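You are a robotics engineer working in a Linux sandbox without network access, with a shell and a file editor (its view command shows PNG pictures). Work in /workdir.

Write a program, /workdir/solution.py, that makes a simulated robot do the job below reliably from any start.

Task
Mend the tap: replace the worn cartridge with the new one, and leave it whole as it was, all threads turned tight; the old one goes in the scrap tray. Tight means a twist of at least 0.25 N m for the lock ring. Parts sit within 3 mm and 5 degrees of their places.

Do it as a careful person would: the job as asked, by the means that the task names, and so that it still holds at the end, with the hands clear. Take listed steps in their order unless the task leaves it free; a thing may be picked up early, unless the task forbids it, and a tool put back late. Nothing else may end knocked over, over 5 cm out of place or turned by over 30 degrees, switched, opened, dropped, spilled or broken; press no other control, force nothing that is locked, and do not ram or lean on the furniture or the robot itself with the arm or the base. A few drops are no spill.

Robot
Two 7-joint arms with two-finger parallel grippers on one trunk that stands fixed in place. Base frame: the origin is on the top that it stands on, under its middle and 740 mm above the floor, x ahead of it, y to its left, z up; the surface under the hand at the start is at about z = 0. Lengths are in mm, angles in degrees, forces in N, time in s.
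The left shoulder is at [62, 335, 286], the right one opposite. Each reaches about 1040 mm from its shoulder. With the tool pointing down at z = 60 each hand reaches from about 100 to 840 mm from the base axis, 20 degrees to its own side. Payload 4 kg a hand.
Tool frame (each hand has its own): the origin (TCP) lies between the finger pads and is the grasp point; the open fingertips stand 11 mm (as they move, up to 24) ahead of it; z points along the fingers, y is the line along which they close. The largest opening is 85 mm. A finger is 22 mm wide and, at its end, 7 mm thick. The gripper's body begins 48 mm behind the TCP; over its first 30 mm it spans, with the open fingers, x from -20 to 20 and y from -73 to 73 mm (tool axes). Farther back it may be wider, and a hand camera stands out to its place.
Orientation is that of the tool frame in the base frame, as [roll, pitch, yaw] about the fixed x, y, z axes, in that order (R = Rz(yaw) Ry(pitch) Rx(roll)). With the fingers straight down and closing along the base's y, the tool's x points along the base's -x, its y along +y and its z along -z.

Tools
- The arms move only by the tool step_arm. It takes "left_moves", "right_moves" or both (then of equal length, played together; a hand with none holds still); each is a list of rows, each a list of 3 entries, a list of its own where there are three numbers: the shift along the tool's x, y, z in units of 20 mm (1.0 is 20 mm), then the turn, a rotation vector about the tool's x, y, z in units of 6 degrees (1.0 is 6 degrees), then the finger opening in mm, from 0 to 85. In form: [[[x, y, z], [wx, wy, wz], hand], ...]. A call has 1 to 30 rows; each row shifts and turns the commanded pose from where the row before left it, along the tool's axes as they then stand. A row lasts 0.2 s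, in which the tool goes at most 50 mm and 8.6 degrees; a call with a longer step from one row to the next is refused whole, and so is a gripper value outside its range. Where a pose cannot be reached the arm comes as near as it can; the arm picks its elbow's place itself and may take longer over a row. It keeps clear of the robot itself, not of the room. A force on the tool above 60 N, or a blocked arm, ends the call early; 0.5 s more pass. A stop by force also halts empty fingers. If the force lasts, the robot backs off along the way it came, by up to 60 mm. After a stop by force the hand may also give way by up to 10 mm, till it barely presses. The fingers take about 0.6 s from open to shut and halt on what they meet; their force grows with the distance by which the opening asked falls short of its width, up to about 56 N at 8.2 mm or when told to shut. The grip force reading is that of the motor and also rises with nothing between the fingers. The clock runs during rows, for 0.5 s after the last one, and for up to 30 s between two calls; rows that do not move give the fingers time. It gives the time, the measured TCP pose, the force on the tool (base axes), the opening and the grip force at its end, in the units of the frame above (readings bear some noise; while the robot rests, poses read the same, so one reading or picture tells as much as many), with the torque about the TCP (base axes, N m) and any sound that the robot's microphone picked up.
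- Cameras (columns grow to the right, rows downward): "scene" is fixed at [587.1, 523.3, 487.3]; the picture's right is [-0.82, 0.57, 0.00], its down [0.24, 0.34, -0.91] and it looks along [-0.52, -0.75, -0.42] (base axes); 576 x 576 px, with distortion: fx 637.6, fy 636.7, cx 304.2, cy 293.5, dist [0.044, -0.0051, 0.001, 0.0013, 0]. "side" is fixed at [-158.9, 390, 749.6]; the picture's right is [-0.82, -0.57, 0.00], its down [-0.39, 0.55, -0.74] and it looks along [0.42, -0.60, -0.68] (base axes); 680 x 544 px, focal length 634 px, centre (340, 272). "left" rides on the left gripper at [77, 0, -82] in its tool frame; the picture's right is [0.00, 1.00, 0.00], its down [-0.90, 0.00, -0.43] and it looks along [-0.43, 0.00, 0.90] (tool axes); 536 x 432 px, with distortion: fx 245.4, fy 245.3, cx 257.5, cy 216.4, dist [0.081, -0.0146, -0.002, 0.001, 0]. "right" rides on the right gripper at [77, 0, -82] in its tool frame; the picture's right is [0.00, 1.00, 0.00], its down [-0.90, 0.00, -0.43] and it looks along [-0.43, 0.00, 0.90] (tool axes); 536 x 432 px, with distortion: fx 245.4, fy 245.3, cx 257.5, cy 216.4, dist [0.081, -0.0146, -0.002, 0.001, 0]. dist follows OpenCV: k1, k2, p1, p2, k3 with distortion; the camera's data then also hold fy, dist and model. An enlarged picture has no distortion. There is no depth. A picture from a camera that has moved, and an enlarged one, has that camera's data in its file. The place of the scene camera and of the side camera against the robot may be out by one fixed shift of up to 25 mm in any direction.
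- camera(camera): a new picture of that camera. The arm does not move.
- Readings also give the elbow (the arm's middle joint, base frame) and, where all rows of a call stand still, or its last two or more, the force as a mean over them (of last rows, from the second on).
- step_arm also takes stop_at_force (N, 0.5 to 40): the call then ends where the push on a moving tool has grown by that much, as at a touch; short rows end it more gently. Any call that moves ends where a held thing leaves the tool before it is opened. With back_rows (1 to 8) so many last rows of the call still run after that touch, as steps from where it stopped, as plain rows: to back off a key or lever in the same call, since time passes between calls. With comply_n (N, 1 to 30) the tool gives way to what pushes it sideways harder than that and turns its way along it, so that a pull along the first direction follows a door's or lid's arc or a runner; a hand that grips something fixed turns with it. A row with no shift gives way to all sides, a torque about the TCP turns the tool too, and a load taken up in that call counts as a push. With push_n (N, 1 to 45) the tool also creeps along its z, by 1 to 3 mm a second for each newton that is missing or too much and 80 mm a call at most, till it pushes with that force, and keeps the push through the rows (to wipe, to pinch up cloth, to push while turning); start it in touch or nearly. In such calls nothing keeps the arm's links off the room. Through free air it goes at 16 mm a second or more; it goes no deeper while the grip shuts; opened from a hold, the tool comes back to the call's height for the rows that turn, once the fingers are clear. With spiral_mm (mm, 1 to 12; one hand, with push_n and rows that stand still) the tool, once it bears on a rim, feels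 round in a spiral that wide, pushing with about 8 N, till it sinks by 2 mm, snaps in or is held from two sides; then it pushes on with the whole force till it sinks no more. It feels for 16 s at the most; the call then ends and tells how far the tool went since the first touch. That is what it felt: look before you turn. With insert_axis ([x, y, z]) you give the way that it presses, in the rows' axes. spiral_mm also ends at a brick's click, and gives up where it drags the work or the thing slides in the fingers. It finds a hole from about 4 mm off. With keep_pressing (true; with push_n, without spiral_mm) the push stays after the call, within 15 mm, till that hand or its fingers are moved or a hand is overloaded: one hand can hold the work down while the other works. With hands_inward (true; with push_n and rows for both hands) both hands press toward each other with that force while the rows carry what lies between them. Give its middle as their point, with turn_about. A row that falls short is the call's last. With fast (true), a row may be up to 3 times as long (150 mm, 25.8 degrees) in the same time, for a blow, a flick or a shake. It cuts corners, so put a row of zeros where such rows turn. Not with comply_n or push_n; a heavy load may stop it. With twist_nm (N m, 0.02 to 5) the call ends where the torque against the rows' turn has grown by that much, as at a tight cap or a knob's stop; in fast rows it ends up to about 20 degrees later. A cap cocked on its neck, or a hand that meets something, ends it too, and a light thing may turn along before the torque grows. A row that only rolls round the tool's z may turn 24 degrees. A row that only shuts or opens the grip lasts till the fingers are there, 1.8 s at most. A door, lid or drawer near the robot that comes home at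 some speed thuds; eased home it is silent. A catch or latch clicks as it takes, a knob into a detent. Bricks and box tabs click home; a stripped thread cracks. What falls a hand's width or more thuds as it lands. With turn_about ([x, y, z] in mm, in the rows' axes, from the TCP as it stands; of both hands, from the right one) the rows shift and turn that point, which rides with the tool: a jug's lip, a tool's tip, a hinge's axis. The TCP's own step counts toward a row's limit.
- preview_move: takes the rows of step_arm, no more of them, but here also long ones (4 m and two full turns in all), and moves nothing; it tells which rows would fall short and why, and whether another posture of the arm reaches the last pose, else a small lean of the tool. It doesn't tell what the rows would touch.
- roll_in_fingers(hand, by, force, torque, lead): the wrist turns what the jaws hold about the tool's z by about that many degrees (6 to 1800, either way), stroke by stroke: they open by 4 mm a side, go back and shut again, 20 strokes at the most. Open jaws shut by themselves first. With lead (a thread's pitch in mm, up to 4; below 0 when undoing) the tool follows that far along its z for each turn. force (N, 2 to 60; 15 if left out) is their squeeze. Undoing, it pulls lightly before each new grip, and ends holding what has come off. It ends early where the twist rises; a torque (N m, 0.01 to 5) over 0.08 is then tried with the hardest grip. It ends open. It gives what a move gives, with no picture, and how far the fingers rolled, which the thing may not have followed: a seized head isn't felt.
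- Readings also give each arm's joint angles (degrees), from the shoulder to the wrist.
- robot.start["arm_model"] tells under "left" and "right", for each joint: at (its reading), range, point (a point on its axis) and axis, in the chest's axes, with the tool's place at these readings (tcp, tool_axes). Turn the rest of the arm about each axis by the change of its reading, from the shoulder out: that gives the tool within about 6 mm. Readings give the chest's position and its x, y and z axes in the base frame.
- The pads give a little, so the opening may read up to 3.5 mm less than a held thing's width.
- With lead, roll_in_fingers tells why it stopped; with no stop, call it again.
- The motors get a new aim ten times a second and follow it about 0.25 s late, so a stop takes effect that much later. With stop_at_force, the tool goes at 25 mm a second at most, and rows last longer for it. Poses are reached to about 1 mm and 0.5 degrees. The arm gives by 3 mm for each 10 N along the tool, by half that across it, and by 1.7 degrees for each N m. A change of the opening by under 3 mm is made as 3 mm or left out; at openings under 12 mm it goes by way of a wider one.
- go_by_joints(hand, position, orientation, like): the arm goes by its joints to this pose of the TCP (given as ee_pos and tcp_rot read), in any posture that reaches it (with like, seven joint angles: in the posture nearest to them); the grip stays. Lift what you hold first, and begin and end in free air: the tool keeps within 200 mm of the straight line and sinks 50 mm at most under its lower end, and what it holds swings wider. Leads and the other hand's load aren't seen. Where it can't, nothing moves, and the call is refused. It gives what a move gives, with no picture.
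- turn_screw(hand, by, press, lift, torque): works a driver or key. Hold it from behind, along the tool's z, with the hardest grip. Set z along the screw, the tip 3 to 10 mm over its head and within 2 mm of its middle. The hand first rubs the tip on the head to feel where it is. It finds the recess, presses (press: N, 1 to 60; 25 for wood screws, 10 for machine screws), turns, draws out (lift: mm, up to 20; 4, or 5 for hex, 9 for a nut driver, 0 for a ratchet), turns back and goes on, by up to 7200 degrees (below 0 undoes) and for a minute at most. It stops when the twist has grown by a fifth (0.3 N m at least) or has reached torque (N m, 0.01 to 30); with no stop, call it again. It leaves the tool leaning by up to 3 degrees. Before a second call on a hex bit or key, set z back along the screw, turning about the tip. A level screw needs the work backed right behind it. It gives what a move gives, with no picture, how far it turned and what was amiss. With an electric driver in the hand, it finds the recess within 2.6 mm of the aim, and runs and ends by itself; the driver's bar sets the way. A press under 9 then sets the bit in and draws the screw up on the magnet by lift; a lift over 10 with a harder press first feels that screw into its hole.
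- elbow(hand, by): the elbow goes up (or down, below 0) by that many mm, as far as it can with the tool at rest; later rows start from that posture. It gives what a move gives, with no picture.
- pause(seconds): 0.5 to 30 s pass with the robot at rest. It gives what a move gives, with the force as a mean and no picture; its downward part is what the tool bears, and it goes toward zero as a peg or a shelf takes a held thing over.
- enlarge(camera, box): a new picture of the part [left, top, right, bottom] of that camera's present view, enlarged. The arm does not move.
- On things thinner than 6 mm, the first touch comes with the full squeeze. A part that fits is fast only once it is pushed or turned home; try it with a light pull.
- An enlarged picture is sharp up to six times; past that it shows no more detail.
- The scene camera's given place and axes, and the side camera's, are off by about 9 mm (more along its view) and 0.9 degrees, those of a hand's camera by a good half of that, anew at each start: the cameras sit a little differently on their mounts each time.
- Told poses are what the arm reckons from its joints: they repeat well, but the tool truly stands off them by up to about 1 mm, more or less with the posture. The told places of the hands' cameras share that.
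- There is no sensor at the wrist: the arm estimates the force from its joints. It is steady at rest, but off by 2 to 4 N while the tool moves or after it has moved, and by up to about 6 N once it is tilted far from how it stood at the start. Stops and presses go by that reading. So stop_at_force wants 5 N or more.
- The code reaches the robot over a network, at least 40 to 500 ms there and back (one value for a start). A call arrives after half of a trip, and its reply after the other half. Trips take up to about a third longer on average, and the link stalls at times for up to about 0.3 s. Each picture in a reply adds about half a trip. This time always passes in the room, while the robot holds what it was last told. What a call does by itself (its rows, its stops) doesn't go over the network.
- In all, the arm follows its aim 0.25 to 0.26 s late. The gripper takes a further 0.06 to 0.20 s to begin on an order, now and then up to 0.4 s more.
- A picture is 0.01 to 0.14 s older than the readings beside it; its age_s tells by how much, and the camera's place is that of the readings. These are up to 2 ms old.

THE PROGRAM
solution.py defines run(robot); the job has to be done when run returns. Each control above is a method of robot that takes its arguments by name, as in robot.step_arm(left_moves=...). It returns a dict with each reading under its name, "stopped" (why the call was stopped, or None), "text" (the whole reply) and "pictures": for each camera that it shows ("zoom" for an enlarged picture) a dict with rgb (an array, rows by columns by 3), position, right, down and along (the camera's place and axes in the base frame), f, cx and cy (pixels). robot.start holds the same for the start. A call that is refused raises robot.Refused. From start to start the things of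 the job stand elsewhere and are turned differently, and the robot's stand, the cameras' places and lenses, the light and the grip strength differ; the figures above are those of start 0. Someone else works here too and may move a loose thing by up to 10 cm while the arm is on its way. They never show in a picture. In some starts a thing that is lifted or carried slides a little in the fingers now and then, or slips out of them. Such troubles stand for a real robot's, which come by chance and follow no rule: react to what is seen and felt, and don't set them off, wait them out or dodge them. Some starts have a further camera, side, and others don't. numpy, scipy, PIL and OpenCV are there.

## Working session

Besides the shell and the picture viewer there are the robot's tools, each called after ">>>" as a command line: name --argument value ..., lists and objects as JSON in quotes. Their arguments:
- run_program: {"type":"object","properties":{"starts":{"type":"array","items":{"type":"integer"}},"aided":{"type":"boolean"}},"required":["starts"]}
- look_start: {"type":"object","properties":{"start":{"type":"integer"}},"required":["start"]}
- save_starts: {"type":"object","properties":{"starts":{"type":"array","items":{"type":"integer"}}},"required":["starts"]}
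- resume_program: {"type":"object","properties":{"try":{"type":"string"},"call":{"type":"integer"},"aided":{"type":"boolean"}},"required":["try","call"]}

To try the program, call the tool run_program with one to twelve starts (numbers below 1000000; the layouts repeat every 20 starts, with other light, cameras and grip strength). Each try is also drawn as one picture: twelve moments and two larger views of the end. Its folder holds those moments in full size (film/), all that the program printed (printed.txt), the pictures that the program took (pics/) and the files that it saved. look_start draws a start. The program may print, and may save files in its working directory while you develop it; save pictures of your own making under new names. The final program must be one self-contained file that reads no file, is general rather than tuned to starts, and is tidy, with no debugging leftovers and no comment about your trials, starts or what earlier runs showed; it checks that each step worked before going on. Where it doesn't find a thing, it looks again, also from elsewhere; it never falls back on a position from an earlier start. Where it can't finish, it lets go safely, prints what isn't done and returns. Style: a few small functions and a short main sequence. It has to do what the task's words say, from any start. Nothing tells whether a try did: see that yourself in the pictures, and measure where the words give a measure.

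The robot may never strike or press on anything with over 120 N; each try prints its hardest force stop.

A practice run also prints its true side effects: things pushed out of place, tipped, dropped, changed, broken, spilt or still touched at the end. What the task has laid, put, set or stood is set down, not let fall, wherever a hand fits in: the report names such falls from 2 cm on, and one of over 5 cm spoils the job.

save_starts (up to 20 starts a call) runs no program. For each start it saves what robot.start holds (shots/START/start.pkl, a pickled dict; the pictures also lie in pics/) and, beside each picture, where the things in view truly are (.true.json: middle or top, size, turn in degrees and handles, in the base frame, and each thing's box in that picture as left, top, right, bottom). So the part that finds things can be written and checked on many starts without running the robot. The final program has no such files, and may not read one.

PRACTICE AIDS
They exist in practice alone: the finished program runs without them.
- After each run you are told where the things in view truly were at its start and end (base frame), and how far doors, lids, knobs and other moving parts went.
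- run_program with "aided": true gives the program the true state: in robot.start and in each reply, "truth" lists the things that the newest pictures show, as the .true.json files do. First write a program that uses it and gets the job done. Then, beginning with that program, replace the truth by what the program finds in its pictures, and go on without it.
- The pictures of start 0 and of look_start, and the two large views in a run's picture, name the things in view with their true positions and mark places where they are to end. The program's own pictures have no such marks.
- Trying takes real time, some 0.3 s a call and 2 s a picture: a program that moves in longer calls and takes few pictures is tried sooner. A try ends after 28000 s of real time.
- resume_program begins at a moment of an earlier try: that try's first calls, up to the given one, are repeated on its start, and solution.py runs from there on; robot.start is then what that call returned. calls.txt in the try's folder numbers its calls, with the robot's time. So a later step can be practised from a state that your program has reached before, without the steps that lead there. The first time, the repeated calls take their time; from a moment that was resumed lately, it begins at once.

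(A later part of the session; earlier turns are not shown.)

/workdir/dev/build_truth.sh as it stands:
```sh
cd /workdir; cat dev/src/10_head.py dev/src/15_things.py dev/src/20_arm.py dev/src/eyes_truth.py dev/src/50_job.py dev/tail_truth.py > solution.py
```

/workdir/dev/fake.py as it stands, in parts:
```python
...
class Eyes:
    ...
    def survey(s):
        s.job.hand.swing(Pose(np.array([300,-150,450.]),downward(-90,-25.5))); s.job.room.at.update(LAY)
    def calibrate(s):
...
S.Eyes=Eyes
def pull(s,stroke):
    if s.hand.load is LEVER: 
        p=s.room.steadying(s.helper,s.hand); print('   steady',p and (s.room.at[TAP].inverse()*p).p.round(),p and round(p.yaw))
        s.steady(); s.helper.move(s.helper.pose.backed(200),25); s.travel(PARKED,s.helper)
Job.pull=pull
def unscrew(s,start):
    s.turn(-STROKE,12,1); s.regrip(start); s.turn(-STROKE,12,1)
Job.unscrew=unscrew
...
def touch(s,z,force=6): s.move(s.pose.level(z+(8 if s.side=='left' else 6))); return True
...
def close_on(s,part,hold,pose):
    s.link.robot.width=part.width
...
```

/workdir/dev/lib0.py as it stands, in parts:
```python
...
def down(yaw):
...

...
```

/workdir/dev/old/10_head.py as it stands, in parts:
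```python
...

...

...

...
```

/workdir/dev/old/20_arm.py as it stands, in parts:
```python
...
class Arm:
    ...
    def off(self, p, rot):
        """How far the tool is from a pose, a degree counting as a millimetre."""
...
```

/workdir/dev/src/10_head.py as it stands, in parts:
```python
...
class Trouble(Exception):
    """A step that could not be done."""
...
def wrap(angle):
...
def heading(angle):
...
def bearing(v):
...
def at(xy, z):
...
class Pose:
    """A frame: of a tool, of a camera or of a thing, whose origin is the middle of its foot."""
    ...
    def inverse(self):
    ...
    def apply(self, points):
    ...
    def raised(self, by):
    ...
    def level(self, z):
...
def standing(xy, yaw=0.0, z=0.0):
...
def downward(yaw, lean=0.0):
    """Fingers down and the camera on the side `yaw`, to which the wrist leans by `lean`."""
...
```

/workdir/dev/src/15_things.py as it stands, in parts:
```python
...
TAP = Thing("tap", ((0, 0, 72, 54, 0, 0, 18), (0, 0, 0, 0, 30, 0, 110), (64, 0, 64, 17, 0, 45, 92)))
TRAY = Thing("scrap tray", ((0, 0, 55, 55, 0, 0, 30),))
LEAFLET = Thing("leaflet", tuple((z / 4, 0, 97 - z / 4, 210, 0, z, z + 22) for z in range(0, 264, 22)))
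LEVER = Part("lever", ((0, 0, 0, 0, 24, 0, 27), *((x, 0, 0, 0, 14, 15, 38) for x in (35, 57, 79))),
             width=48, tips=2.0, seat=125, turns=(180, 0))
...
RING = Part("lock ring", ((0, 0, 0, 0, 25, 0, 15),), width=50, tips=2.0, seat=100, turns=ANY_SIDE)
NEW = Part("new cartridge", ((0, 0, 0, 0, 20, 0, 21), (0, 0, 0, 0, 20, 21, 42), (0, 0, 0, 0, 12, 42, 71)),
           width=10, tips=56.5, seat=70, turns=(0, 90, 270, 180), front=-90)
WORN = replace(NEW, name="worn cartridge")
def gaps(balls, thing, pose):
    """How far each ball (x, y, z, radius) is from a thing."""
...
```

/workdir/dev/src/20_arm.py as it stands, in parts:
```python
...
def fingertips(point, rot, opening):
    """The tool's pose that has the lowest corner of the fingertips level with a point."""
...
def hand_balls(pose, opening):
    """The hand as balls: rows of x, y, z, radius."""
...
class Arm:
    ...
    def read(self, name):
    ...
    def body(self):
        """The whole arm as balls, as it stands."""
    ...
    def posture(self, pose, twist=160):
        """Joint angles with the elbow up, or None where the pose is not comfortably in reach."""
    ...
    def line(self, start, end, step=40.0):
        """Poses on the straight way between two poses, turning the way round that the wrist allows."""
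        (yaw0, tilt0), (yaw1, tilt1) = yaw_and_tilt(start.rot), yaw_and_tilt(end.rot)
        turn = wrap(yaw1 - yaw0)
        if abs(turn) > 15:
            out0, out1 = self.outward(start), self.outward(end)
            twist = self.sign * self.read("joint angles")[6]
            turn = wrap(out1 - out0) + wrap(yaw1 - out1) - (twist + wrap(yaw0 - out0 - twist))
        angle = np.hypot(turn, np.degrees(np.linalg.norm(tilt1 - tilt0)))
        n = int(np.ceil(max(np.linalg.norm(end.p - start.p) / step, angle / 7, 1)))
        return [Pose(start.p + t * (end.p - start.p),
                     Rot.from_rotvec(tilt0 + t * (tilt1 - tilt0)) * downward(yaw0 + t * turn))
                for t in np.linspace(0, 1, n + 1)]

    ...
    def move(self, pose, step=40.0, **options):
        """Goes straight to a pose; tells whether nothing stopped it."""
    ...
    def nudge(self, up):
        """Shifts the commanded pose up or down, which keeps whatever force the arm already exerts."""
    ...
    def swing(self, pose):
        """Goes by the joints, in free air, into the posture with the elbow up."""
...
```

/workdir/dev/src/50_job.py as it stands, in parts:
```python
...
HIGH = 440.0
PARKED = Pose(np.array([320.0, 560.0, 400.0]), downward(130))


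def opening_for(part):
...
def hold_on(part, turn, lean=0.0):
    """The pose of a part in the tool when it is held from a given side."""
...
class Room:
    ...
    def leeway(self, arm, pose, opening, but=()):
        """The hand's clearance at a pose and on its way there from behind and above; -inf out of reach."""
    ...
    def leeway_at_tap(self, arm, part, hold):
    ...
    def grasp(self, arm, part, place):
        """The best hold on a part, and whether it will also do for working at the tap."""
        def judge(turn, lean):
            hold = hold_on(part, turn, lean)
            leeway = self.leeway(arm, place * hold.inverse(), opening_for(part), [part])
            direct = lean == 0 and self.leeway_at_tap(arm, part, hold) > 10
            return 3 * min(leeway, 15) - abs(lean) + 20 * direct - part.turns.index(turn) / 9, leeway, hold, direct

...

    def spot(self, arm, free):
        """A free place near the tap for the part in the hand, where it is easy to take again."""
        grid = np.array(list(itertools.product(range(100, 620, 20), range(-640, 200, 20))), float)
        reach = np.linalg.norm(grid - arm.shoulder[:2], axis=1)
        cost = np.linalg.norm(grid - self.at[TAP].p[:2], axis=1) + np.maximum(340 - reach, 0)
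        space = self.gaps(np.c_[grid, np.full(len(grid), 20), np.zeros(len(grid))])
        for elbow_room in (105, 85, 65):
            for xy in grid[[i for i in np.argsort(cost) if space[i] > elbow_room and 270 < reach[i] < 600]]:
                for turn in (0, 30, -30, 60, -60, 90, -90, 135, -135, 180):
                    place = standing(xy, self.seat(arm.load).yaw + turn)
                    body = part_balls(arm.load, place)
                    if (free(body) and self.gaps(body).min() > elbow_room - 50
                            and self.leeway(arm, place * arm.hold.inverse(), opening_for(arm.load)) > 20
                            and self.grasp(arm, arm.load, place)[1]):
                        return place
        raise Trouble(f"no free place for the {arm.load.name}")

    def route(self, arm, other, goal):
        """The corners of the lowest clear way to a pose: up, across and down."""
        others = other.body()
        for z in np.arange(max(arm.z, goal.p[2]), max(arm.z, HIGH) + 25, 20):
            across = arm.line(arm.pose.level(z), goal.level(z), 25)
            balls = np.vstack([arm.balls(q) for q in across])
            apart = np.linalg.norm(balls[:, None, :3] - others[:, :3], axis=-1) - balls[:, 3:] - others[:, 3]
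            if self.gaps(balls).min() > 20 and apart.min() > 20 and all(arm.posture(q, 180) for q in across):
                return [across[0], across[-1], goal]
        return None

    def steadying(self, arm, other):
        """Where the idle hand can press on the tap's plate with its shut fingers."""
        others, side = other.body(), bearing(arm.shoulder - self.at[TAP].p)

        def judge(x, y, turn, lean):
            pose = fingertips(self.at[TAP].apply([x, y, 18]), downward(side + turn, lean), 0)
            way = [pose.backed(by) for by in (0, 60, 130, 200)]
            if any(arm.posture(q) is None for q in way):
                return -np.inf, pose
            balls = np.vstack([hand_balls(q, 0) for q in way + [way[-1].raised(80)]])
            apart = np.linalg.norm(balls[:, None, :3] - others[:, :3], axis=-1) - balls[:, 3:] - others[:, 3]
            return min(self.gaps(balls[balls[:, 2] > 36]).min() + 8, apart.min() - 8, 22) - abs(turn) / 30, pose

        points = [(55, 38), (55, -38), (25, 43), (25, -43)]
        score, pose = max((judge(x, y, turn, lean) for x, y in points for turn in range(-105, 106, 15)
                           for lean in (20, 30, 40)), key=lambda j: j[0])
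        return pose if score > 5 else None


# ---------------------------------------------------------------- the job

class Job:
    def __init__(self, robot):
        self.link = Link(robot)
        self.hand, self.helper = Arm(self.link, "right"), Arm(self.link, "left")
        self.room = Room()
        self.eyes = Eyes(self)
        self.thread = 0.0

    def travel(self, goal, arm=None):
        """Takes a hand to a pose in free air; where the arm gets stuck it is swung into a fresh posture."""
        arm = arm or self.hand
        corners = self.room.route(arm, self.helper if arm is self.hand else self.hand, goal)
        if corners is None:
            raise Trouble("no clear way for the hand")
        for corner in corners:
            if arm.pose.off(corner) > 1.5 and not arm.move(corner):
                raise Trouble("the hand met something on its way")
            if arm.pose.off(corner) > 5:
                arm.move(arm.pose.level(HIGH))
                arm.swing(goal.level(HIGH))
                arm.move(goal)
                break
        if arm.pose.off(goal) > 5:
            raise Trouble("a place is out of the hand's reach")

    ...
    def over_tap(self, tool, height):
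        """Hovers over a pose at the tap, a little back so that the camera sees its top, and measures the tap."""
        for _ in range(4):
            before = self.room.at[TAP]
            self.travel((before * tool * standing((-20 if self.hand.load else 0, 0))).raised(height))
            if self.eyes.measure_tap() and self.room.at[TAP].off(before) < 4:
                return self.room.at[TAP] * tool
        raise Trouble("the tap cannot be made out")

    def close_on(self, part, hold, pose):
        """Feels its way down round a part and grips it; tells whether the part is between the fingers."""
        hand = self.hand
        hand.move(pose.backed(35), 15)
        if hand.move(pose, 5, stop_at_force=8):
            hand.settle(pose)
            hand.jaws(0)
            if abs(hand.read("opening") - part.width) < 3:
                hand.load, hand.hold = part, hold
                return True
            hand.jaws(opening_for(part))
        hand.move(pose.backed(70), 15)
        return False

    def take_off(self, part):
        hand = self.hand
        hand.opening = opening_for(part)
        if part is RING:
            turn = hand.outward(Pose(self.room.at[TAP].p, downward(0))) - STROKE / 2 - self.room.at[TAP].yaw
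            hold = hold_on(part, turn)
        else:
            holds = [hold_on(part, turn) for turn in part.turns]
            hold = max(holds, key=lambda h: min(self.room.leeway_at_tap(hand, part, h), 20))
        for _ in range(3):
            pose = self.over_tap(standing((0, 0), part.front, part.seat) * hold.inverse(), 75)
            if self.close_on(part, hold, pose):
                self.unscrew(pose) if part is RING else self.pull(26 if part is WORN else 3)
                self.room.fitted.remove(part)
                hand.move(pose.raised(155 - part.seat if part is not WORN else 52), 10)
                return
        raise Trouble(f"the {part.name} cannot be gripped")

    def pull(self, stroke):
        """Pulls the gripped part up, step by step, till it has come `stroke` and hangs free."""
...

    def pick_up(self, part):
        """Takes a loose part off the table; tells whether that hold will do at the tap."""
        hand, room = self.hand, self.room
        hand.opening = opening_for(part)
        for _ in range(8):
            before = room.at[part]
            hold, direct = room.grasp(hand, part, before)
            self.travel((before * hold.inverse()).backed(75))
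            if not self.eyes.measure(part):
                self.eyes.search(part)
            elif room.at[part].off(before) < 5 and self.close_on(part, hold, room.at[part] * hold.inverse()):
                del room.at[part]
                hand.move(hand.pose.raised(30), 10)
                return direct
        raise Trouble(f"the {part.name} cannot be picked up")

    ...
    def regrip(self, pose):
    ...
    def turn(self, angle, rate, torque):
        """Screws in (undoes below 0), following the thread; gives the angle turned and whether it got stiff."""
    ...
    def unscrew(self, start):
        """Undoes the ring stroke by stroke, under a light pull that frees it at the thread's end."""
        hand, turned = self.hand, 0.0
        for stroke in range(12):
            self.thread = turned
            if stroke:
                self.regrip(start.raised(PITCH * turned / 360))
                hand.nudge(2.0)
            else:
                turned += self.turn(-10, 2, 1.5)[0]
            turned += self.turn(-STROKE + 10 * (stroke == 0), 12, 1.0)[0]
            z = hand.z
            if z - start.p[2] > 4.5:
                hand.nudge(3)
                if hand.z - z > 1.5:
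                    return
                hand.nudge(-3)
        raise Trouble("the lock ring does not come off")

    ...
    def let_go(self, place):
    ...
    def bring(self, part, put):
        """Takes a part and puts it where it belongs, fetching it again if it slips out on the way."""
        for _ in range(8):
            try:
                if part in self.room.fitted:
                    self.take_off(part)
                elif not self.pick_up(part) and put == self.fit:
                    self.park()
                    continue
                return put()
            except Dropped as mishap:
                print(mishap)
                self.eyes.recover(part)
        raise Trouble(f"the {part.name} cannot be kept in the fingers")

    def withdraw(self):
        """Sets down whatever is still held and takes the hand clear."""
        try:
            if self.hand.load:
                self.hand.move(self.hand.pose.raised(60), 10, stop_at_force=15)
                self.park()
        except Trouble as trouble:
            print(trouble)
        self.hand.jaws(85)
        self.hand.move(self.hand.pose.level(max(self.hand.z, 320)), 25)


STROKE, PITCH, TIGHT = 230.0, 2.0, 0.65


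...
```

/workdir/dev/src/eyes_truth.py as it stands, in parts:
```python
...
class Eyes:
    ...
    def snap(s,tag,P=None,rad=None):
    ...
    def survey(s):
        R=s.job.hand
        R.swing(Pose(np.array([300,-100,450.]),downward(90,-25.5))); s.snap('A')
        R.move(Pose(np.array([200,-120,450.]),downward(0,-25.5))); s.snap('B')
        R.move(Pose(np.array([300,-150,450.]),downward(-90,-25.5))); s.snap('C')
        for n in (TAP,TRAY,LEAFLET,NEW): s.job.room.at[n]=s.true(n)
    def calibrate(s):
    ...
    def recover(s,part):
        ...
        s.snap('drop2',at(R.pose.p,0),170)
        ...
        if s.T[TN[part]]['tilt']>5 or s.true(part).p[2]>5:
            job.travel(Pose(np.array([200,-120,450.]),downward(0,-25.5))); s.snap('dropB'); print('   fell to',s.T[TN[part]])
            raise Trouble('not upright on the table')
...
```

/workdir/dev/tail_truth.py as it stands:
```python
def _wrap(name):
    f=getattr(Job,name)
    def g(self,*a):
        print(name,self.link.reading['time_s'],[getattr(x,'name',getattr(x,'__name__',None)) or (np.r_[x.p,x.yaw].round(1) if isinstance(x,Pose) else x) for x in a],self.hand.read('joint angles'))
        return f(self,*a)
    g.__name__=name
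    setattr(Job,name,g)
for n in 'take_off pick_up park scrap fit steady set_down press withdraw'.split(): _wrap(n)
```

```bash
cd /workdir; python3 - <<'EOF'
s=open('dev/fake.py').read()
s=s.replace("s.job.hand.swing(Pose(np.array([300,-150,450.]),downward(-90,-25.5)));","s.job.hand.swing(Pose(np.array([330,-280,440.]),downward(0)));")
open('dev/fake.py','w').write(s)
s=open('dev/src/eyes_truth.py').read()
a=s.index("        R.swing(Pose(np.array([300,-100,450.])"); b=s.index("        for n in (TAP,TRAY,LEAFLET,NEW)")
s=s[:a]+"""        R.swing(Pose(np.array([340,-300,440.]),downward(0))); s.snap('V')
        R.move(Pose(np.array([300,80,440.]),downward(90))); s.snap('V')
        R.move(Pose(np.array([220,-100,440.]),downward(180))); s.snap('V')
"""+s[b:]
s=s.replace("job.travel(Pose(np.array([200,-120,450.]),downward(0,-25.5)))","job.travel(Pose(np.array([300,-120,440.]),downward(0)))")
open('dev/src/eyes_truth.py','w').write(s)
EOF
python3 dev/fake.py 0 2 3 12 15 19
```

```text
== 0 [ 240. -100.    0.] [512. -49.   0.]
   steady [19. 57. 43.] -157
Stopped: no clear way for the hand. Not done: park the lever, park the dome, park the lock ring, scrap the worn cartridge, fit the new cartridge, fit the lock ring, fit the dome, fit the lever
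   set lever [ 340. -320.    0.] 90
   cpu 0.6 carried 529
== 2 [190. -50.   0.] [487. -97.   0.]
     out of reach left [537.  86. 440.] -180
   steady [ 32. -53.  44.] 34
   set lever [ 340. -380.    0.] 90
   set dome [ 460. -440.    0.] 90
   set lock ring [ 340. -520.    0.] 90
   set worn cartridge [170. 195.   4.] 90
   grasp new cartridge [   7. -183.    0.] turn 0 lean 30 leeway 38
Stopped: no clear way for the hand. Not done: fit the new cartridge, fit the lock ring, fit the dome, fit the lever
no clear way for the hand
   cpu 0.9 carried 2772
== 3 [290.  50.   0.] [522.  46.   0.]
   steady [ 60. -49.  44.] 24
Stopped: no clear way for the hand. Not done: park the lever, park the dome, park the lock ring, scrap the worn cartridge, fit the new cartridge, fit the lock ring, fit the dome, fit the lever
   set lever [ 260. -140.    0.] 150
   cpu 0.4 carried 479
== 12 [ 190. -100.    0.] [ 439. -207.    0.]
     out of reach left [542.  42. 440.] 180
   steady [ 66. -48.  43.] 47
   set lever [340. 100.   0.] 30
   set dome [ 320. -520.    0.] 90
   set lock ring [ 460. -540.    0.] 90
   set worn cartridge [170. 145.   4.] 90
   grasp new cartridge [ 75. -94.   0.] turn 90 lean 0 leeway 31
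   grasp lock ring [ 460. -540.    0.] turn 0 lean 0 leeway 18
   grasp dome [ 320. -520.    0.] turn 0 lean 0 leeway 76
   grasp lever [340. 100.   0.] turn 180 lean 0 leeway 42
   cpu 1.0 carried 5131
== 15 [240.  50.   0.] [418. -26.   0.]
   steady None None
Stopped: no room to hold the tap down. Not done: park the lever, park the dome, park the lock ring, scrap the worn cartridge, fit the new cartridge, fit the lock ring, fit the dome, fit the lever
   set lever [ 400. -360.    0.] 150
   cpu 0.4 carried 767
== 19 [ 190. -150.    0.] [419. -16.   0.]
     out of reach left [540. -61. 440.] -180
   steady [55. 50. 44.] -180
Stopped: no clear way for the hand. Not done: park the lever, park the dome, park the lock ring, scrap the worn cartridge, fit the new cartridge, fit the lock ring, fit the dome, fit the lever
   set lever [ 400. -340.    0.] 30
   cpu 0.5 carried 570
```

```bash
cd /workdir; python3 - <<'EOF'
s=open('dev/src/50_job.py').read()
a=s.index("    def route(self"); b=s.index("# ---------------------------------------------------------------- the job")
s=s[:a]+'''    def route(self, arm, other, goal):
        """The corners of the lowest clear way to a pose: up, across and down."""
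        others = other.body()
        for margin, z in itertools.product((20, 5), np.arange(max(arm.z, goal.p[2]), max(arm.z, HIGH) + 25, 20)):
            across = arm.line(arm.pose.level(z), goal.level(z), 25)
            if all(arm.posture(q, 180) for q in across):
                balls = np.vstack([arm.balls(q) for q in across])
                if min(self.gaps(balls).min(), apart(balls, others)) > margin:
                    return [across[0], across[-1], goal]
        raise Trouble("no clear way for the hand")

    def steadying(self, arm, other):
        """Where the idle hand can press on the tap's plate with its shut fingers, beside the other one."""
        others = np.vstack([other.body(), *(hand_balls(other.pose.raised(by), 85) for by in (0, 40, 80))])

        def judge(x, y, yaw, lean):
            pose = fingertips(self.at[TAP].apply([x, y, 18]), downward(yaw, lean), 0)
            way = [pose.raised(by) for by in (0, 50, 100, 170, 240)]
            if any(arm.posture(q) is None for q in way):
                return -np.inf, pose
            balls = np.vstack([hand_balls(q, 0) for q in way])
            clear = min(self.gaps(balls[balls[:, 2] > 36]).min() + 8, apart(hand_balls(pose, 0), others), 22)
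            return clear - abs(wrap(yaw - bearing(arm.shoulder - pose.p))) / 20, pose

        points = [(x, side * y) for x, y in ((58, 42), (25, 45)) for side in (1, -1)]
        score, pose = max((judge(x, y, yaw, lean) for x, y in points for yaw in range(0, 360, 15)
                           for lean in (20, 30, 40)), key=lambda j: j[0])
        if score < 3:
            raise Trouble("no room to hold the tap down")
        return pose


'''+s[b:]
s=s.replace('''        if corners is None:
            raise Trouble("no clear way for the hand")
        for corner in corners:''','''        for corner in corners:''')
s=s.replace('''PARKED = Pose(np.array([320.0, 560.0, 400.0]), downward(130))
''','''REST = {"left": Pose(np.array([320.0, 560.0, 400.0]), downward(130)),
        "right": Pose(np.array([380.0, -400.0, 400.0]), downward(0))}
''')
s=s.replace('''            arm.move(arm.pose.level(HIGH))
        self.helper.swing(PARKED)''','''            arm.move(arm.pose.raised(50))
            arm.swing(REST[arm.side])''')
a=s.index("        for _ in range(3):\n            pose = self.over_tap(standing((0, 0), part.front"); b=s.index("    def pick_up(")
s=s[:a]+'''        for _ in range(4):
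            pose = self.over_tap(standing((0, 0), part.front, part.seat) * hold.inverse(), 75)
            if not self.close_on(part, hold, pose):
                continue
            if self.unscrew(pose) if part is RING else self.pull(26 if part is WORN else 3):
                self.room.fitted.remove(part)
                hand.move(pose.raised(155 - part.seat if part is not WORN else 52), 10)
                return
            self.steady()
        raise Trouble(f"the {part.name} does not come off")

    def pull(self, stroke):
        """Pulls the gripped part up till it has come `stroke` and hangs free; gives up before the tap lifts."""
        hand, start, idle = self.hand, self.hand.pose, self.hand.lift
        while True:
            hand.nudge(1.0 if hand.z - start.p[2] < 2 else 2.5)
            risen, force = hand.z - start.p[2], idle - hand.lift
            if risen > stroke and force < 8:
                return True
            if force > (45 if self.steadied else 21) or risen > stroke + (10 if self.steadied else 3):
                hand.touch(start.p[2] - 3, force)
                return False

    def steady(self):
        """Has the left hand press the tap's plate down, while the right one waits aside."""
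        helper, pose = self.helper, self.room.steadying(self.helper, self.hand)
        self.let_go(None)
        if self.steadied:
            return
        self.travel(REST["right"])
        helper.opening, self.steadied = 0, True
        self.travel(pose.raised(110), helper)
        helper.move(pose.raised(20), 15)
        idle = helper.lift
        helper.touch(pose.p[2] - 8)
        for _ in range(8):
            if helper.lift - idle < 18:
                helper.nudge(-1.5)

    def release_tap(self):
        if self.steadied:
            self.helper.move(self.helper.pose.raised(110), 15)
            self.travel(REST["left"], self.helper)
            self.steadied = False

'''+s[b:]
s=s.replace("        self.thread = 0.0\n\n    def travel","        self.thread, self.steadied = 0.0, False\n\n    def travel")
s=s.replace("""                if hand.z - z > 1.5:
                    return
""","""                if hand.z - z > 1.5:
                    return True
""")
s=s.replace("""                return put()
""","""                put()
                if self.steadied:
                    self.travel(REST["right"])
                return self.release_tap()
""")
s=s.replace("""        self.hand.move(self.hand.pose.level(max(self.hand.z, 320)), 25)
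""","""        self.hand.move(self.hand.pose.level(max(self.hand.z, 320)), 25)
        if self.steadied:
            self.travel(REST["right"])
        self.release_tap()
""")
s=s.replace("""        if self.steadied:
            self.travel(REST["right"])
        self.release_tap()""","        self.release_tap()")
s=s.replace("""                if self.steadied:
                    self.travel(REST["right"])
                return self.release_tap()""","                return self.release_tap()")
s=s.replace("""        if self.steadied:
            self.helper.move(self.helper.pose.raised(110), 15)""","""        if self.steadied:
            self.travel(REST["right"])
            self.helper.move(self.helper.pose.raised(110), 15)""")
open('dev/src/50_job.py','w').write(s)
s=open('dev/src/15_things.py').read()
s+='''

def apart(balls, others):
    return (np.linalg.norm(balls[:, None, :3] - others[:, :3], axis=-1) - balls[:, 3:] - others[:, 3]).min()
'''
open('dev/src/15_things.py','w').write(s)
s=open('dev/fake.py').read()
a=s.index("def pull("); b=s.index("Job.pull=pull")
s=s[:a]+'''def pull(s,stroke):
    if s.hand.load is LEVER and not s.steadied: 
        p=s.room.steadying(s.helper,s.hand); print('   steady',(s.room.at[TAP].inverse()*p).p.round(),round(p.yaw),'apart',round(apart(hand_balls(p,0),s.hand.body()))); return False
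    return True
'''+s[b:]
s=s.replace("s.regrip(start); s.turn(-STROKE,12,1)","s.regrip(start); s.turn(-STROKE,12,1); return True")
open('dev/fake.py','w').write(s)
s=open('dev/src/eyes_truth.py').read()
s=s.replace("R.swing(Pose(np.array([340,-300,440.])","R.move(Pose(np.array([340,-300,440.])")
open('dev/src/eyes_truth.py','w').write(s)
EOF
python3 dev/fake.py $(seq 0 19) | grep -v "grasp lock\|grasp dome\|grasp lever"
```

```text
== 0 [ 240. -100.    0.] [512. -49.   0.]
   steady [ 31. -55.  44.] 30 apart 31
   set lever [ 340. -320.    0.] 90
   set dome [ 460. -380.    0.] 120
   set lock ring [ 360. -480.    0.] 90
   set worn cartridge [220. 145.   4.] 90
   grasp new cartridge [ 117. -151.    0.] turn 180 lean 10 leeway 51
   set new cartridge [ 520. -500.    0.] 0
   grasp new cartridge [ 520. -500.    0.] turn 0 lean 0 leeway 88
   cpu 1.5 carried 5636
== 1 [290.  50.   0.] [513.  62.   0.]
   steady [50. 55. 43.] -150 apart 27
Stopped: no clear way for the hand. Not done: park the lever, park the dome, park the lock ring, scrap the worn cartridge, fit the new cartridge, fit the lock ring, fit the dome, fit the lever
no clear way for the hand
   cpu 0.9 carried 90
== 2 [190. -50.   0.] [487. -97.   0.]
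   steady [ 31. -55.  44.] 30 apart 31
   set lever [ 340. -380.    0.] 90
   set dome [ 460. -440.    0.] 90
   set lock ring [ 340. -520.    0.] 90
   set worn cartridge [170. 195.   4.] 90
   grasp new cartridge [   7. -183.    0.] turn 0 lean 30 leeway 38
Stopped: no clear way for the hand. Not done: fit the new cartridge, fit the lock ring, fit the dome, fit the lever
no clear way for the hand
   cpu 1.4 carried 2772
== 3 [290.  50.   0.] [522.  46.   0.]
   steady [ 64. -52.  44.] 30 apart 53
   set lever [ 260. -140.    0.] 150
   set dome [ 360. -240.    0.] 90
   set lock ring [ 500. -280.    0.] 90
   set worn cartridge [270. 295.   4.] 90
   grasp new cartridge [172.  71.   0.] turn 0 lean 0 leeway 37
   cpu 1.2 carried 4660
== 4 [290. -50.   0.] [571. -15.   0.]
   steady [31. 55. 44.] 150 apart 31
Stopped: no clear way for the hand. Not done: park the lever, park the dome, park the lock ring, scrap the worn cartridge, fit the new cartridge, fit the lock ring, fit the dome, fit the lever
no clear way for the hand
   cpu 1.0 carried 90
== 5 [ 240. -150.    0.] [521. -97.   0.]
     out of reach left [455. -70. 462.] 180
   steady [58. 54. 44.] 180 apart 32
   set lever [ 380. -400.    0.] -135
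   set dome [ 520. -420.    0.] 120
   set lock ring [ 420. -540.    0.] 90
   set worn cartridge [220.  95.   4.] 90
   grasp new cartridge [ 250. -394.    0.] turn 0 lean 10 leeway 69
   set new cartridge [ 280. -580.    0.] 0
   grasp new cartridge [ 280. -580.    0.] turn 0 lean 0 leeway 90
   cpu 1.3 carried 5441
== 6 [290.   0.   0.] [550. -25.   0.]
   steady [58. 54. 44.] 180 apart 32
Stopped: no clear way for the hand. Not done: park the lever, park the dome, park the lock ring, scrap the worn cartridge, fit the new cartridge, fit the lock ring, fit the dome, fit the lever
no clear way for the hand
   cpu 0.9 carried 90
== 7 [ 290. -150.    0.] [ 561. -145.    0.]
   steady [33. 58. 43.] 150 apart 52
   set lever [ 380. -340.    0.] 150
   set dome [ 360. -480.    0.] 90
   set lock ring [100. 140.   0.] 120
   set worn cartridge [270.  95.   4.] 90
   grasp new cartridge [ 165. -271.    0.] turn 90 lean 30 leeway 33
   set new cartridge [ 500. -480.    0.] 30
   grasp new cartridge [ 500. -480.    0.] turn 0 lean 0 leeway 62
   cpu 1.3 carried 5203
== 8 [ 240. -150.    0.] [451. -51.   0.]
   steady [58. 54. 44.] 180 apart 32
   set lever [ 400. -380.    0.] 30
   set dome [ 340. -500.    0.] 90
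   set lock ring [ 520. -460.    0.] 90
   set worn cartridge [220.  95.   4.] 90
   grasp new cartridge [ 256. -310.    0.] turn 0 lean 10 leeway 57
   set new cartridge [ 220. -560.    0.] 0
   grasp new cartridge [ 220. -560.    0.] turn 0 lean 0 leeway 95
   cpu 1.5 carried 5429
== 9 [290. -50.   0.] [531.  50.   0.]
   steady [31. 55. 44.] 150 apart 31
   set lever [ 360. -240.    0.] -135
   set dome [100. 140.   0.] 90
   set lock ring [ 500. -280.    0.] 90
   set worn cartridge [270. 195.   4.] 90
   grasp new cartridge [ 209. -233.    0.] turn 180 lean 10 leeway 76
   set new cartridge [ 400. -380.    0.] 30
   grasp new cartridge [ 400. -380.    0.] turn 0 lean 0 leeway 86
   cpu 1.4 carried 4834
== 10 [ 240. -100.    0.] [ 508. -186.    0.]
   steady [ 66. -55.  43.] 30 apart 72
Stopped: no clear way for the hand. Not done: park the lever, park the dome, park the lock ring, scrap the worn cartridge, fit the new cartridge, fit the lock ring, fit the dome, fit the lever
no clear way for the hand
   cpu 1.1 carried 90
== 11 [240.   0.   0.] [508. -85.   0.]
   steady [ 60. -50.  44.] 15 apart 22
   set lever [ 340. -360.    0.] 90
   set dome [ 460. -420.    0.] 90
   set lock ring [ 340. -500.    0.] 90
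   set worn cartridge [220. 245.   4.] 90
   grasp new cartridge [ 258. -208.    0.] turn 0 lean 0 leeway 77
   cpu 1.4 carried 5411
== 12 [ 190. -100.    0.] [ 439. -207.    0.]
   steady [ 69. -53.  43.] 45 apart 79
Stopped: no clear way for the hand. Not done: park the lever, park the dome, park the lock ring, scrap the worn cartridge, fit the new cartridge, fit the lock ring, fit the dome, fit the lever
no clear way for the hand
   cpu 1.9 carried 90
== 13 [290.  50.   0.] [562. 160.   0.]
   steady [ 31. -55.  44.] 30 apart 31
   set lever [120. 140.   0.] 150
   set dome [ 340. -140.    0.] 90
   set lock ring [ 480. -160.    0.] 90
   set worn cartridge [270. 295.   4.] 90
   grasp new cartridge [175. -78.   0.] turn 0 lean 0 leeway 53
   cpu 1.3 carried 3949
== 14 [290.   0.   0.] [637.  92.   0.]
   steady [58. 54. 44.] 180 apart 32
Stopped: no clear way for the hand. Not done: park the lever, park the dome, park the lock ring, scrap the worn cartridge, fit the new cartridge, fit the lock ring, fit the dome, fit the lever
no clear way for the hand
   cpu 1.1 carried 90
== 15 [240.  50.   0.] [418. -26.   0.]
   steady [25. 57. 44.] 180 apart 20
   set lever [ 400. -360.    0.] 150
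   set dome [ 520. -420.    0.] 90
   set lock ring [ 340. -480.    0.] 90
   set worn cartridge [220. 295.   4.] 90
   grasp new cartridge [273. -88.   0.] turn 0 lean 0 leeway 27
   cpu 1.5 carried 6207
== 16 [240.   0.   0.] [521.  75.   0.]
   steady [ 33. -58.  43.] 30 apart 52
   set lever [ 320. -180.    0.] 180
   set dome [ 440. -240.    0.] 120
   set lock ring [ 380. -360.    0.] 90
   set worn cartridge [220. 245.   4.] 90
   grasp new cartridge [ 123. -245.    0.] turn 90 lean 30 leeway 46
   set new cartridge [ 520. -360.    0.] 0
   grasp new cartridge [ 520. -360.    0.] turn 0 lean 0 leeway 97
   cpu 1.4 carried 5242
== 17 [290. -50.   0.] [566. -26.   0.]
   steady [31. 55. 44.] 150 apart 31
   set lever [ 360. -240.    0.] -135
   set dome [100. 140.   0.] 90
   set lock ring [ 420. -360.    0.] 90
   set worn cartridge [270. 195.   4.] 90
   grasp new cartridge [ 231. -235.    0.] turn -90 lean 10 leeway 59
   set new cartridge [ 360. -480.    0.] 0
   grasp new cartridge [ 360. -480.    0.] turn 0 lean 0 leeway 94
   cpu 1.5 carried 4975
== 18 [190. -50.   0.] [480. -25.   0.]
     out of reach left [458.  34. 456.] -180
   steady [ 31. -55.  44.] 30 apart 31
   set lever [ 400. -360.    0.] 150
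   set dome [ 340. -480.    0.] 90
   set lock ring [ 520. -420.    0.] 90
   set worn cartridge [170. 195.   4.] 90
   grasp new cartridge [ 234. -319.    0.] turn -90 lean 20 leeway 71
   set new cartridge [ 460. -540.    0.] 0
   grasp new cartridge [ 460. -540.    0.] turn 0 lean 0 leeway 94
   cpu 1.3 carried 6143
== 19 [ 190. -150.    0.] [419. -16.   0.]
   steady [58. 54. 44.] 180 apart 32
   set lever [ 400. -340.    0.] 30
   set dome [ 340. -460.    0.] 90
   set lock ring [ 500. -440.    0.] 90
   set worn cartridge [170.  95.   4.] 90
   grasp new cartridge [  83. -154.    0.] turn -90 lean 10 leeway 18
   set new cartridge [ 280. -580.    0.] 0
   grasp new cartridge [ 280. -580.    0.] turn 0 lean 0 leeway 88
   cpu 1.4 carried 5984
```

```bash
cd /workdir; python3 - <<'EOF'
s=open('dev/src/50_job.py').read()
a=s.index("    def route(self"); b=s.index("    def steadying(")
s=s[:a]+'''    def route(self, arm, other, goal):
        """The corners of the lowest clear way to a pose: up, across and down, with a detour if need be."""
        start, others = arm.pose, other.body()
        turning_points = [start.p, goal.p, *(arm.shoulder + at(330 * heading(a * arm.sign), 0) for a in (0, 35, -35))]
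        detours = [[]] + [[Pose(p, rot)] for p in turning_points for rot in (goal.rot, start.rot)]
        heights = np.arange(max(arm.z, goal.p[2]), max(arm.z, HIGH) + 25, 25)
        for margin, detour, z in itertools.product((20, 5), detours, heights):
            corners = [q.level(z) for q in (start, *detour, goal)]
            across = [q for a, b in zip(corners, corners[1:]) for q in arm.line(a, b, 25)]
            if all(arm.posture(q, 180) for q in across):
                balls = np.vstack([arm.balls(q) for q in across])
                if min(self.gaps(balls).min(), apart(balls, others)) > margin:
                    return corners + [goal]
        raise Trouble("no clear way for the hand")

'''+s[b:]
s=s.replace("range(-640, 200, 20))), float)","range(-640, int(self.at[TAP].p[1]), 20))), float)")
s=s.replace("np.maximum(340 - reach, 0)\n","np.maximum(340 - reach, 0) / 2\n")
s=s.replace("for elbow_room in (105, 85, 65):","for elbow_room in (80, 60):")
s=s.replace("self.gaps(body).min() > elbow_room - 50","self.gaps(body).min() > elbow_room - 40")
s=s.replace("direct = lean == 0 and self.leeway_at_tap","direct = abs(lean) <= (0 if part is RING else 30) and self.leeway_at_tap")
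s=s.replace("and self.grasp(arm, arm.load, place)[1]):","and any(self.plain(arm, arm.load, place, turn) for turn in arm.load.turns)):")
s=s.replace('''    def spot(self''','''    def plain(self, arm, part, place, turn):
        """Whether a part can be taken from straight above and brought to the tap like that."""
        hold = hold_on(part, turn)
        return min(self.leeway(arm, place * hold.inverse(), opening_for(part)), self.leeway_at_tap(arm, part, hold)) > 20

    def spot(self''')
open('dev/src/50_job.py','w').write(s)
s=open('dev/src/20_arm.py').read()
s=s.replace("        if abs(turn) > 15:\n","        if start.off(end) > 15 and np.hypot(*(end.p - start.p)[:2]) + 10 * abs(turn) > 150:\n")
s=s.replace("if start.off(end) > 15 and np.hypot(*(end.p - start.p)[:2]) + 10 * abs(turn) > 150:","if abs(turn) > 15 or np.hypot(*(end.p - start.p)[:2]) > 150:")
open('dev/src/20_arm.py','w').write(s)
EOF
python3 dev/fake.py $(seq 0 19) | grep -v "grasp lock\|grasp dome\|grasp lever\|set worn"
```

```text
== 0 [ 240. -100.    0.] [512. -49.   0.]
   steady [ 31. -55.  44.] 30 apart 31
   set lever [ 340. -240.    0.] 180
   set dome [ 380. -340.    0.] 90
   set lock ring [ 500. -360.    0.] 90
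   grasp new cartridge [ 117. -151.    0.] turn 180 lean 10 leeway 51
   cpu 1.4 carried 4137
== 1 [290.  50.   0.] [513.  62.   0.]
   steady [50. 55. 43.] -150 apart 27
   set lever [ 320. -120.    0.] 150
   set dome [ 380. -220.    0.] 90
   set lock ring [ 500. -240.    0.] 90
   grasp new cartridge [140. -98.   0.] turn 0 lean 0 leeway 49
   cpu 1.4 carried 4383
== 2 [190. -50.   0.] [487. -97.   0.]
   steady [ 31. -55.  44.] 30 apart 31
   set lever [ 300. -180.    0.] 180
   set dome [ 340. -280.    0.] 90
   set lock ring [ 380. -400.    0.] 90
   grasp new cartridge [   7. -183.    0.] turn 0 lean 30 leeway 38
   cpu 1.2 carried 4272
== 3 [290.  50.   0.] [522.  46.   0.]
   steady [ 64. -52.  44.] 30 apart 53
   set lever [ 280. -120.    0.] 150
   set dome [ 380. -220.    0.] 120
   set lock ring [ 500. -260.    0.] 90
   grasp new cartridge [172.  71.   0.] turn 0 lean 0 leeway 37
   cpu 1.2 carried 4515
== 4 [290. -50.   0.] [571. -15.   0.]
   steady [31. 55. 44.] 150 apart 31
   set lever [ 400. -320.    0.] 150
   set dome [ 520. -320.    0.] 150
   set lock ring [ 360. -420.    0.] 90
   grasp new cartridge [ 386. -212.    0.] turn 0 lean 0 leeway 49
   cpu 1.3 carried 4758
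== 5 [ 240. -150.    0.] [521. -97.   0.]
     out of reach left [455. -70. 462.] 180
   steady [58. 54. 44.] 180 apart 32
   set lever [ 380. -380.    0.] 120
   set dome [ 340. -480.    0.] 90
   set lock ring [ 500. -400.    0.] 90
   grasp new cartridge [ 250. -394.    0.] turn 0 lean 10 leeway 83
   cpu 1.2 carried 4651
== 6 [290.   0.   0.] [550. -25.   0.]
   steady [58. 54. 44.] 180 apart 32
   set lever [ 380. -160.    0.] -90
   set dome [ 440. -320.    0.] 90
   set lock ring [ 340. -380.    0.] 90
   grasp new cartridge [ 278. -189.    0.] turn 0 lean 0 leeway 67
   cpu 1.1 carried 4391
== 7 [ 290. -150.    0.] [ 561. -145.    0.]
   steady [33. 58. 43.] 150 apart 52
   set lever [ 400. -280.    0.] 180
   set dome [ 360. -380.    0.] 90
   set lock ring [ 460. -440.    0.] 90
   grasp new cartridge [ 165. -271.    0.] turn 90 lean 30 leeway 33
   cpu 1.1 carried 4019
== 8 [ 240. -150.    0.] [451. -51.   0.]
   steady [58. 54. 44.] 180 apart 32
   set lever [ 360. -360.    0.] 30
   set dome [ 320. -460.    0.] 90
   set lock ring [ 480. -400.    0.] 90
   grasp new cartridge [ 256. -310.    0.] turn 0 lean 10 leeway 57
   cpu 1.2 carried 4331
== 9 [290. -50.   0.] [531.  50.   0.]
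   steady [31. 55. 44.] 150 apart 31
   set lever [ 360. -220.    0.] 150
   set dome [ 480. -240.    0.] -135
   set lock ring [ 400. -320.    0.] 90
   grasp new cartridge [ 209. -233.    0.] turn 180 lean 10 leeway 77
   cpu 1.2 carried 4059
== 10 [ 240. -100.    0.] [ 508. -186.    0.]
   steady [ 66. -55.  43.] 30 apart 72
   set lever [ 320. -420.    0.] 90
   set dome [ 420. -480.    0.] 120
   set lock ring [ 280. -520.    0.] 90
   grasp new cartridge [  78. -175.    0.] turn -90 lean 20 leeway 16
   cpu 1.2 carried 4903
== 11 [240.   0.   0.] [508. -85.   0.]
   steady [ 60. -50.  44.] 15 apart 22
   set lever [ 340. -280.    0.] 90
   set dome [ 400. -380.    0.] 90
   set lock ring [ 520. -380.    0.] 90
   grasp new cartridge [ 258. -208.    0.] turn 0 lean 0 leeway 61
   cpu 1.2 carried 5080
== 12 [ 190. -100.    0.] [ 439. -207.    0.]
   steady [ 69. -53.  43.] 45 apart 79
   set lever [ 300. -460.    0.] 90
   set dome [ 400. -520.    0.] 120
   set lock ring [ 260. -560.    0.] 90
   grasp new cartridge [ 75. -94.   0.] turn 90 lean 0 leeway 31
   cpu 1.2 carried 5105
== 13 [290.  50.   0.] [562. 160.   0.]
   steady [ 31. -55.  44.] 30 apart 31
   set lever [ 380. -100.    0.] 180
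   set dome [ 480. -140.    0.] 150
   set lock ring [ 340. -200.    0.] 90
   grasp new cartridge [175. -78.   0.] turn 0 lean 0 leeway 53
   cpu 1.1 carried 3922
== 14 [290.   0.   0.] [637.  92.   0.]
   steady [58. 54. 44.] 180 apart 32
   set lever [440. -20.   0.] 90
   set dome [ 320. -160.    0.] 90
   set lock ring [ 400. -240.    0.] 90
   grasp new cartridge [ 433. -124.    0.] turn 0 lean 0 leeway 68
   cpu 1.1 carried 3702
== 15 [240.  50.   0.] [418. -26.   0.]
   steady [25. 57. 44.] 180 apart 20
   set lever [ 360. -320.    0.] -45
   set dome [ 500. -320.    0.] -135
   set lock ring [ 320. -420.    0.] 90
   grasp new cartridge [273. -88.   0.] turn 0 lean 0 leeway 27
   cpu 1.3 carried 5651
== 16 [240.   0.   0.] [521.  75.   0.]
   steady [ 33. -58.  43.] 30 apart 52
   set lever [ 320. -160.    0.] 180
   set dome [ 420. -220.    0.] 120
   set lock ring [ 340. -300.    0.] 90
   grasp new cartridge [ 123. -245.    0.] turn 90 lean 30 leeway 46
   cpu 1.2 carried 4195
== 17 [290. -50.   0.] [566. -26.   0.]
   steady [31. 55. 44.] 150 apart 31
   set lever [ 380. -200.    0.] 180
   set dome [ 420. -300.    0.] 90
   set lock ring [ 340. -380.    0.] 90
   grasp new cartridge [ 231. -235.    0.] turn -90 lean 10 leeway 57
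   cpu 1.2 carried 4154
== 18 [190. -50.   0.] [480. -25.   0.]
     out of reach left [458.  34. 456.] -180
   steady [ 31. -55.  44.] 30 apart 31
   set lever [ 300. -180.    0.] 180
   set dome [ 340. -300.    0.] 90
   set lock ring [ 460. -320.    0.] 90
   grasp new cartridge [ 234. -319.    0.] turn -90 lean 20 leeway 77
   cpu 1.2 carried 4335
== 19 [ 190. -150.    0.] [419. -16.   0.]
   steady [58. 54. 44.] 180 apart 32
   set lever [ 340. -320.    0.] 150
   set dome [ 460. -320.    0.] 30
   set lock ring [ 380. -420.    0.] 90
   grasp new cartridge [  83. -154.    0.] turn -90 lean 10 leeway 18
   set new cartridge [ 300. -500.    0.] 0
   grasp new cartridge [ 300. -500.    0.] turn 0 lean 0 leeway 79
   cpu 1.2 carried 5241
```

```bash
cd /workdir; bash dev/build_truth.sh; python3 -c "import solution"
```

```text
(no output)
```

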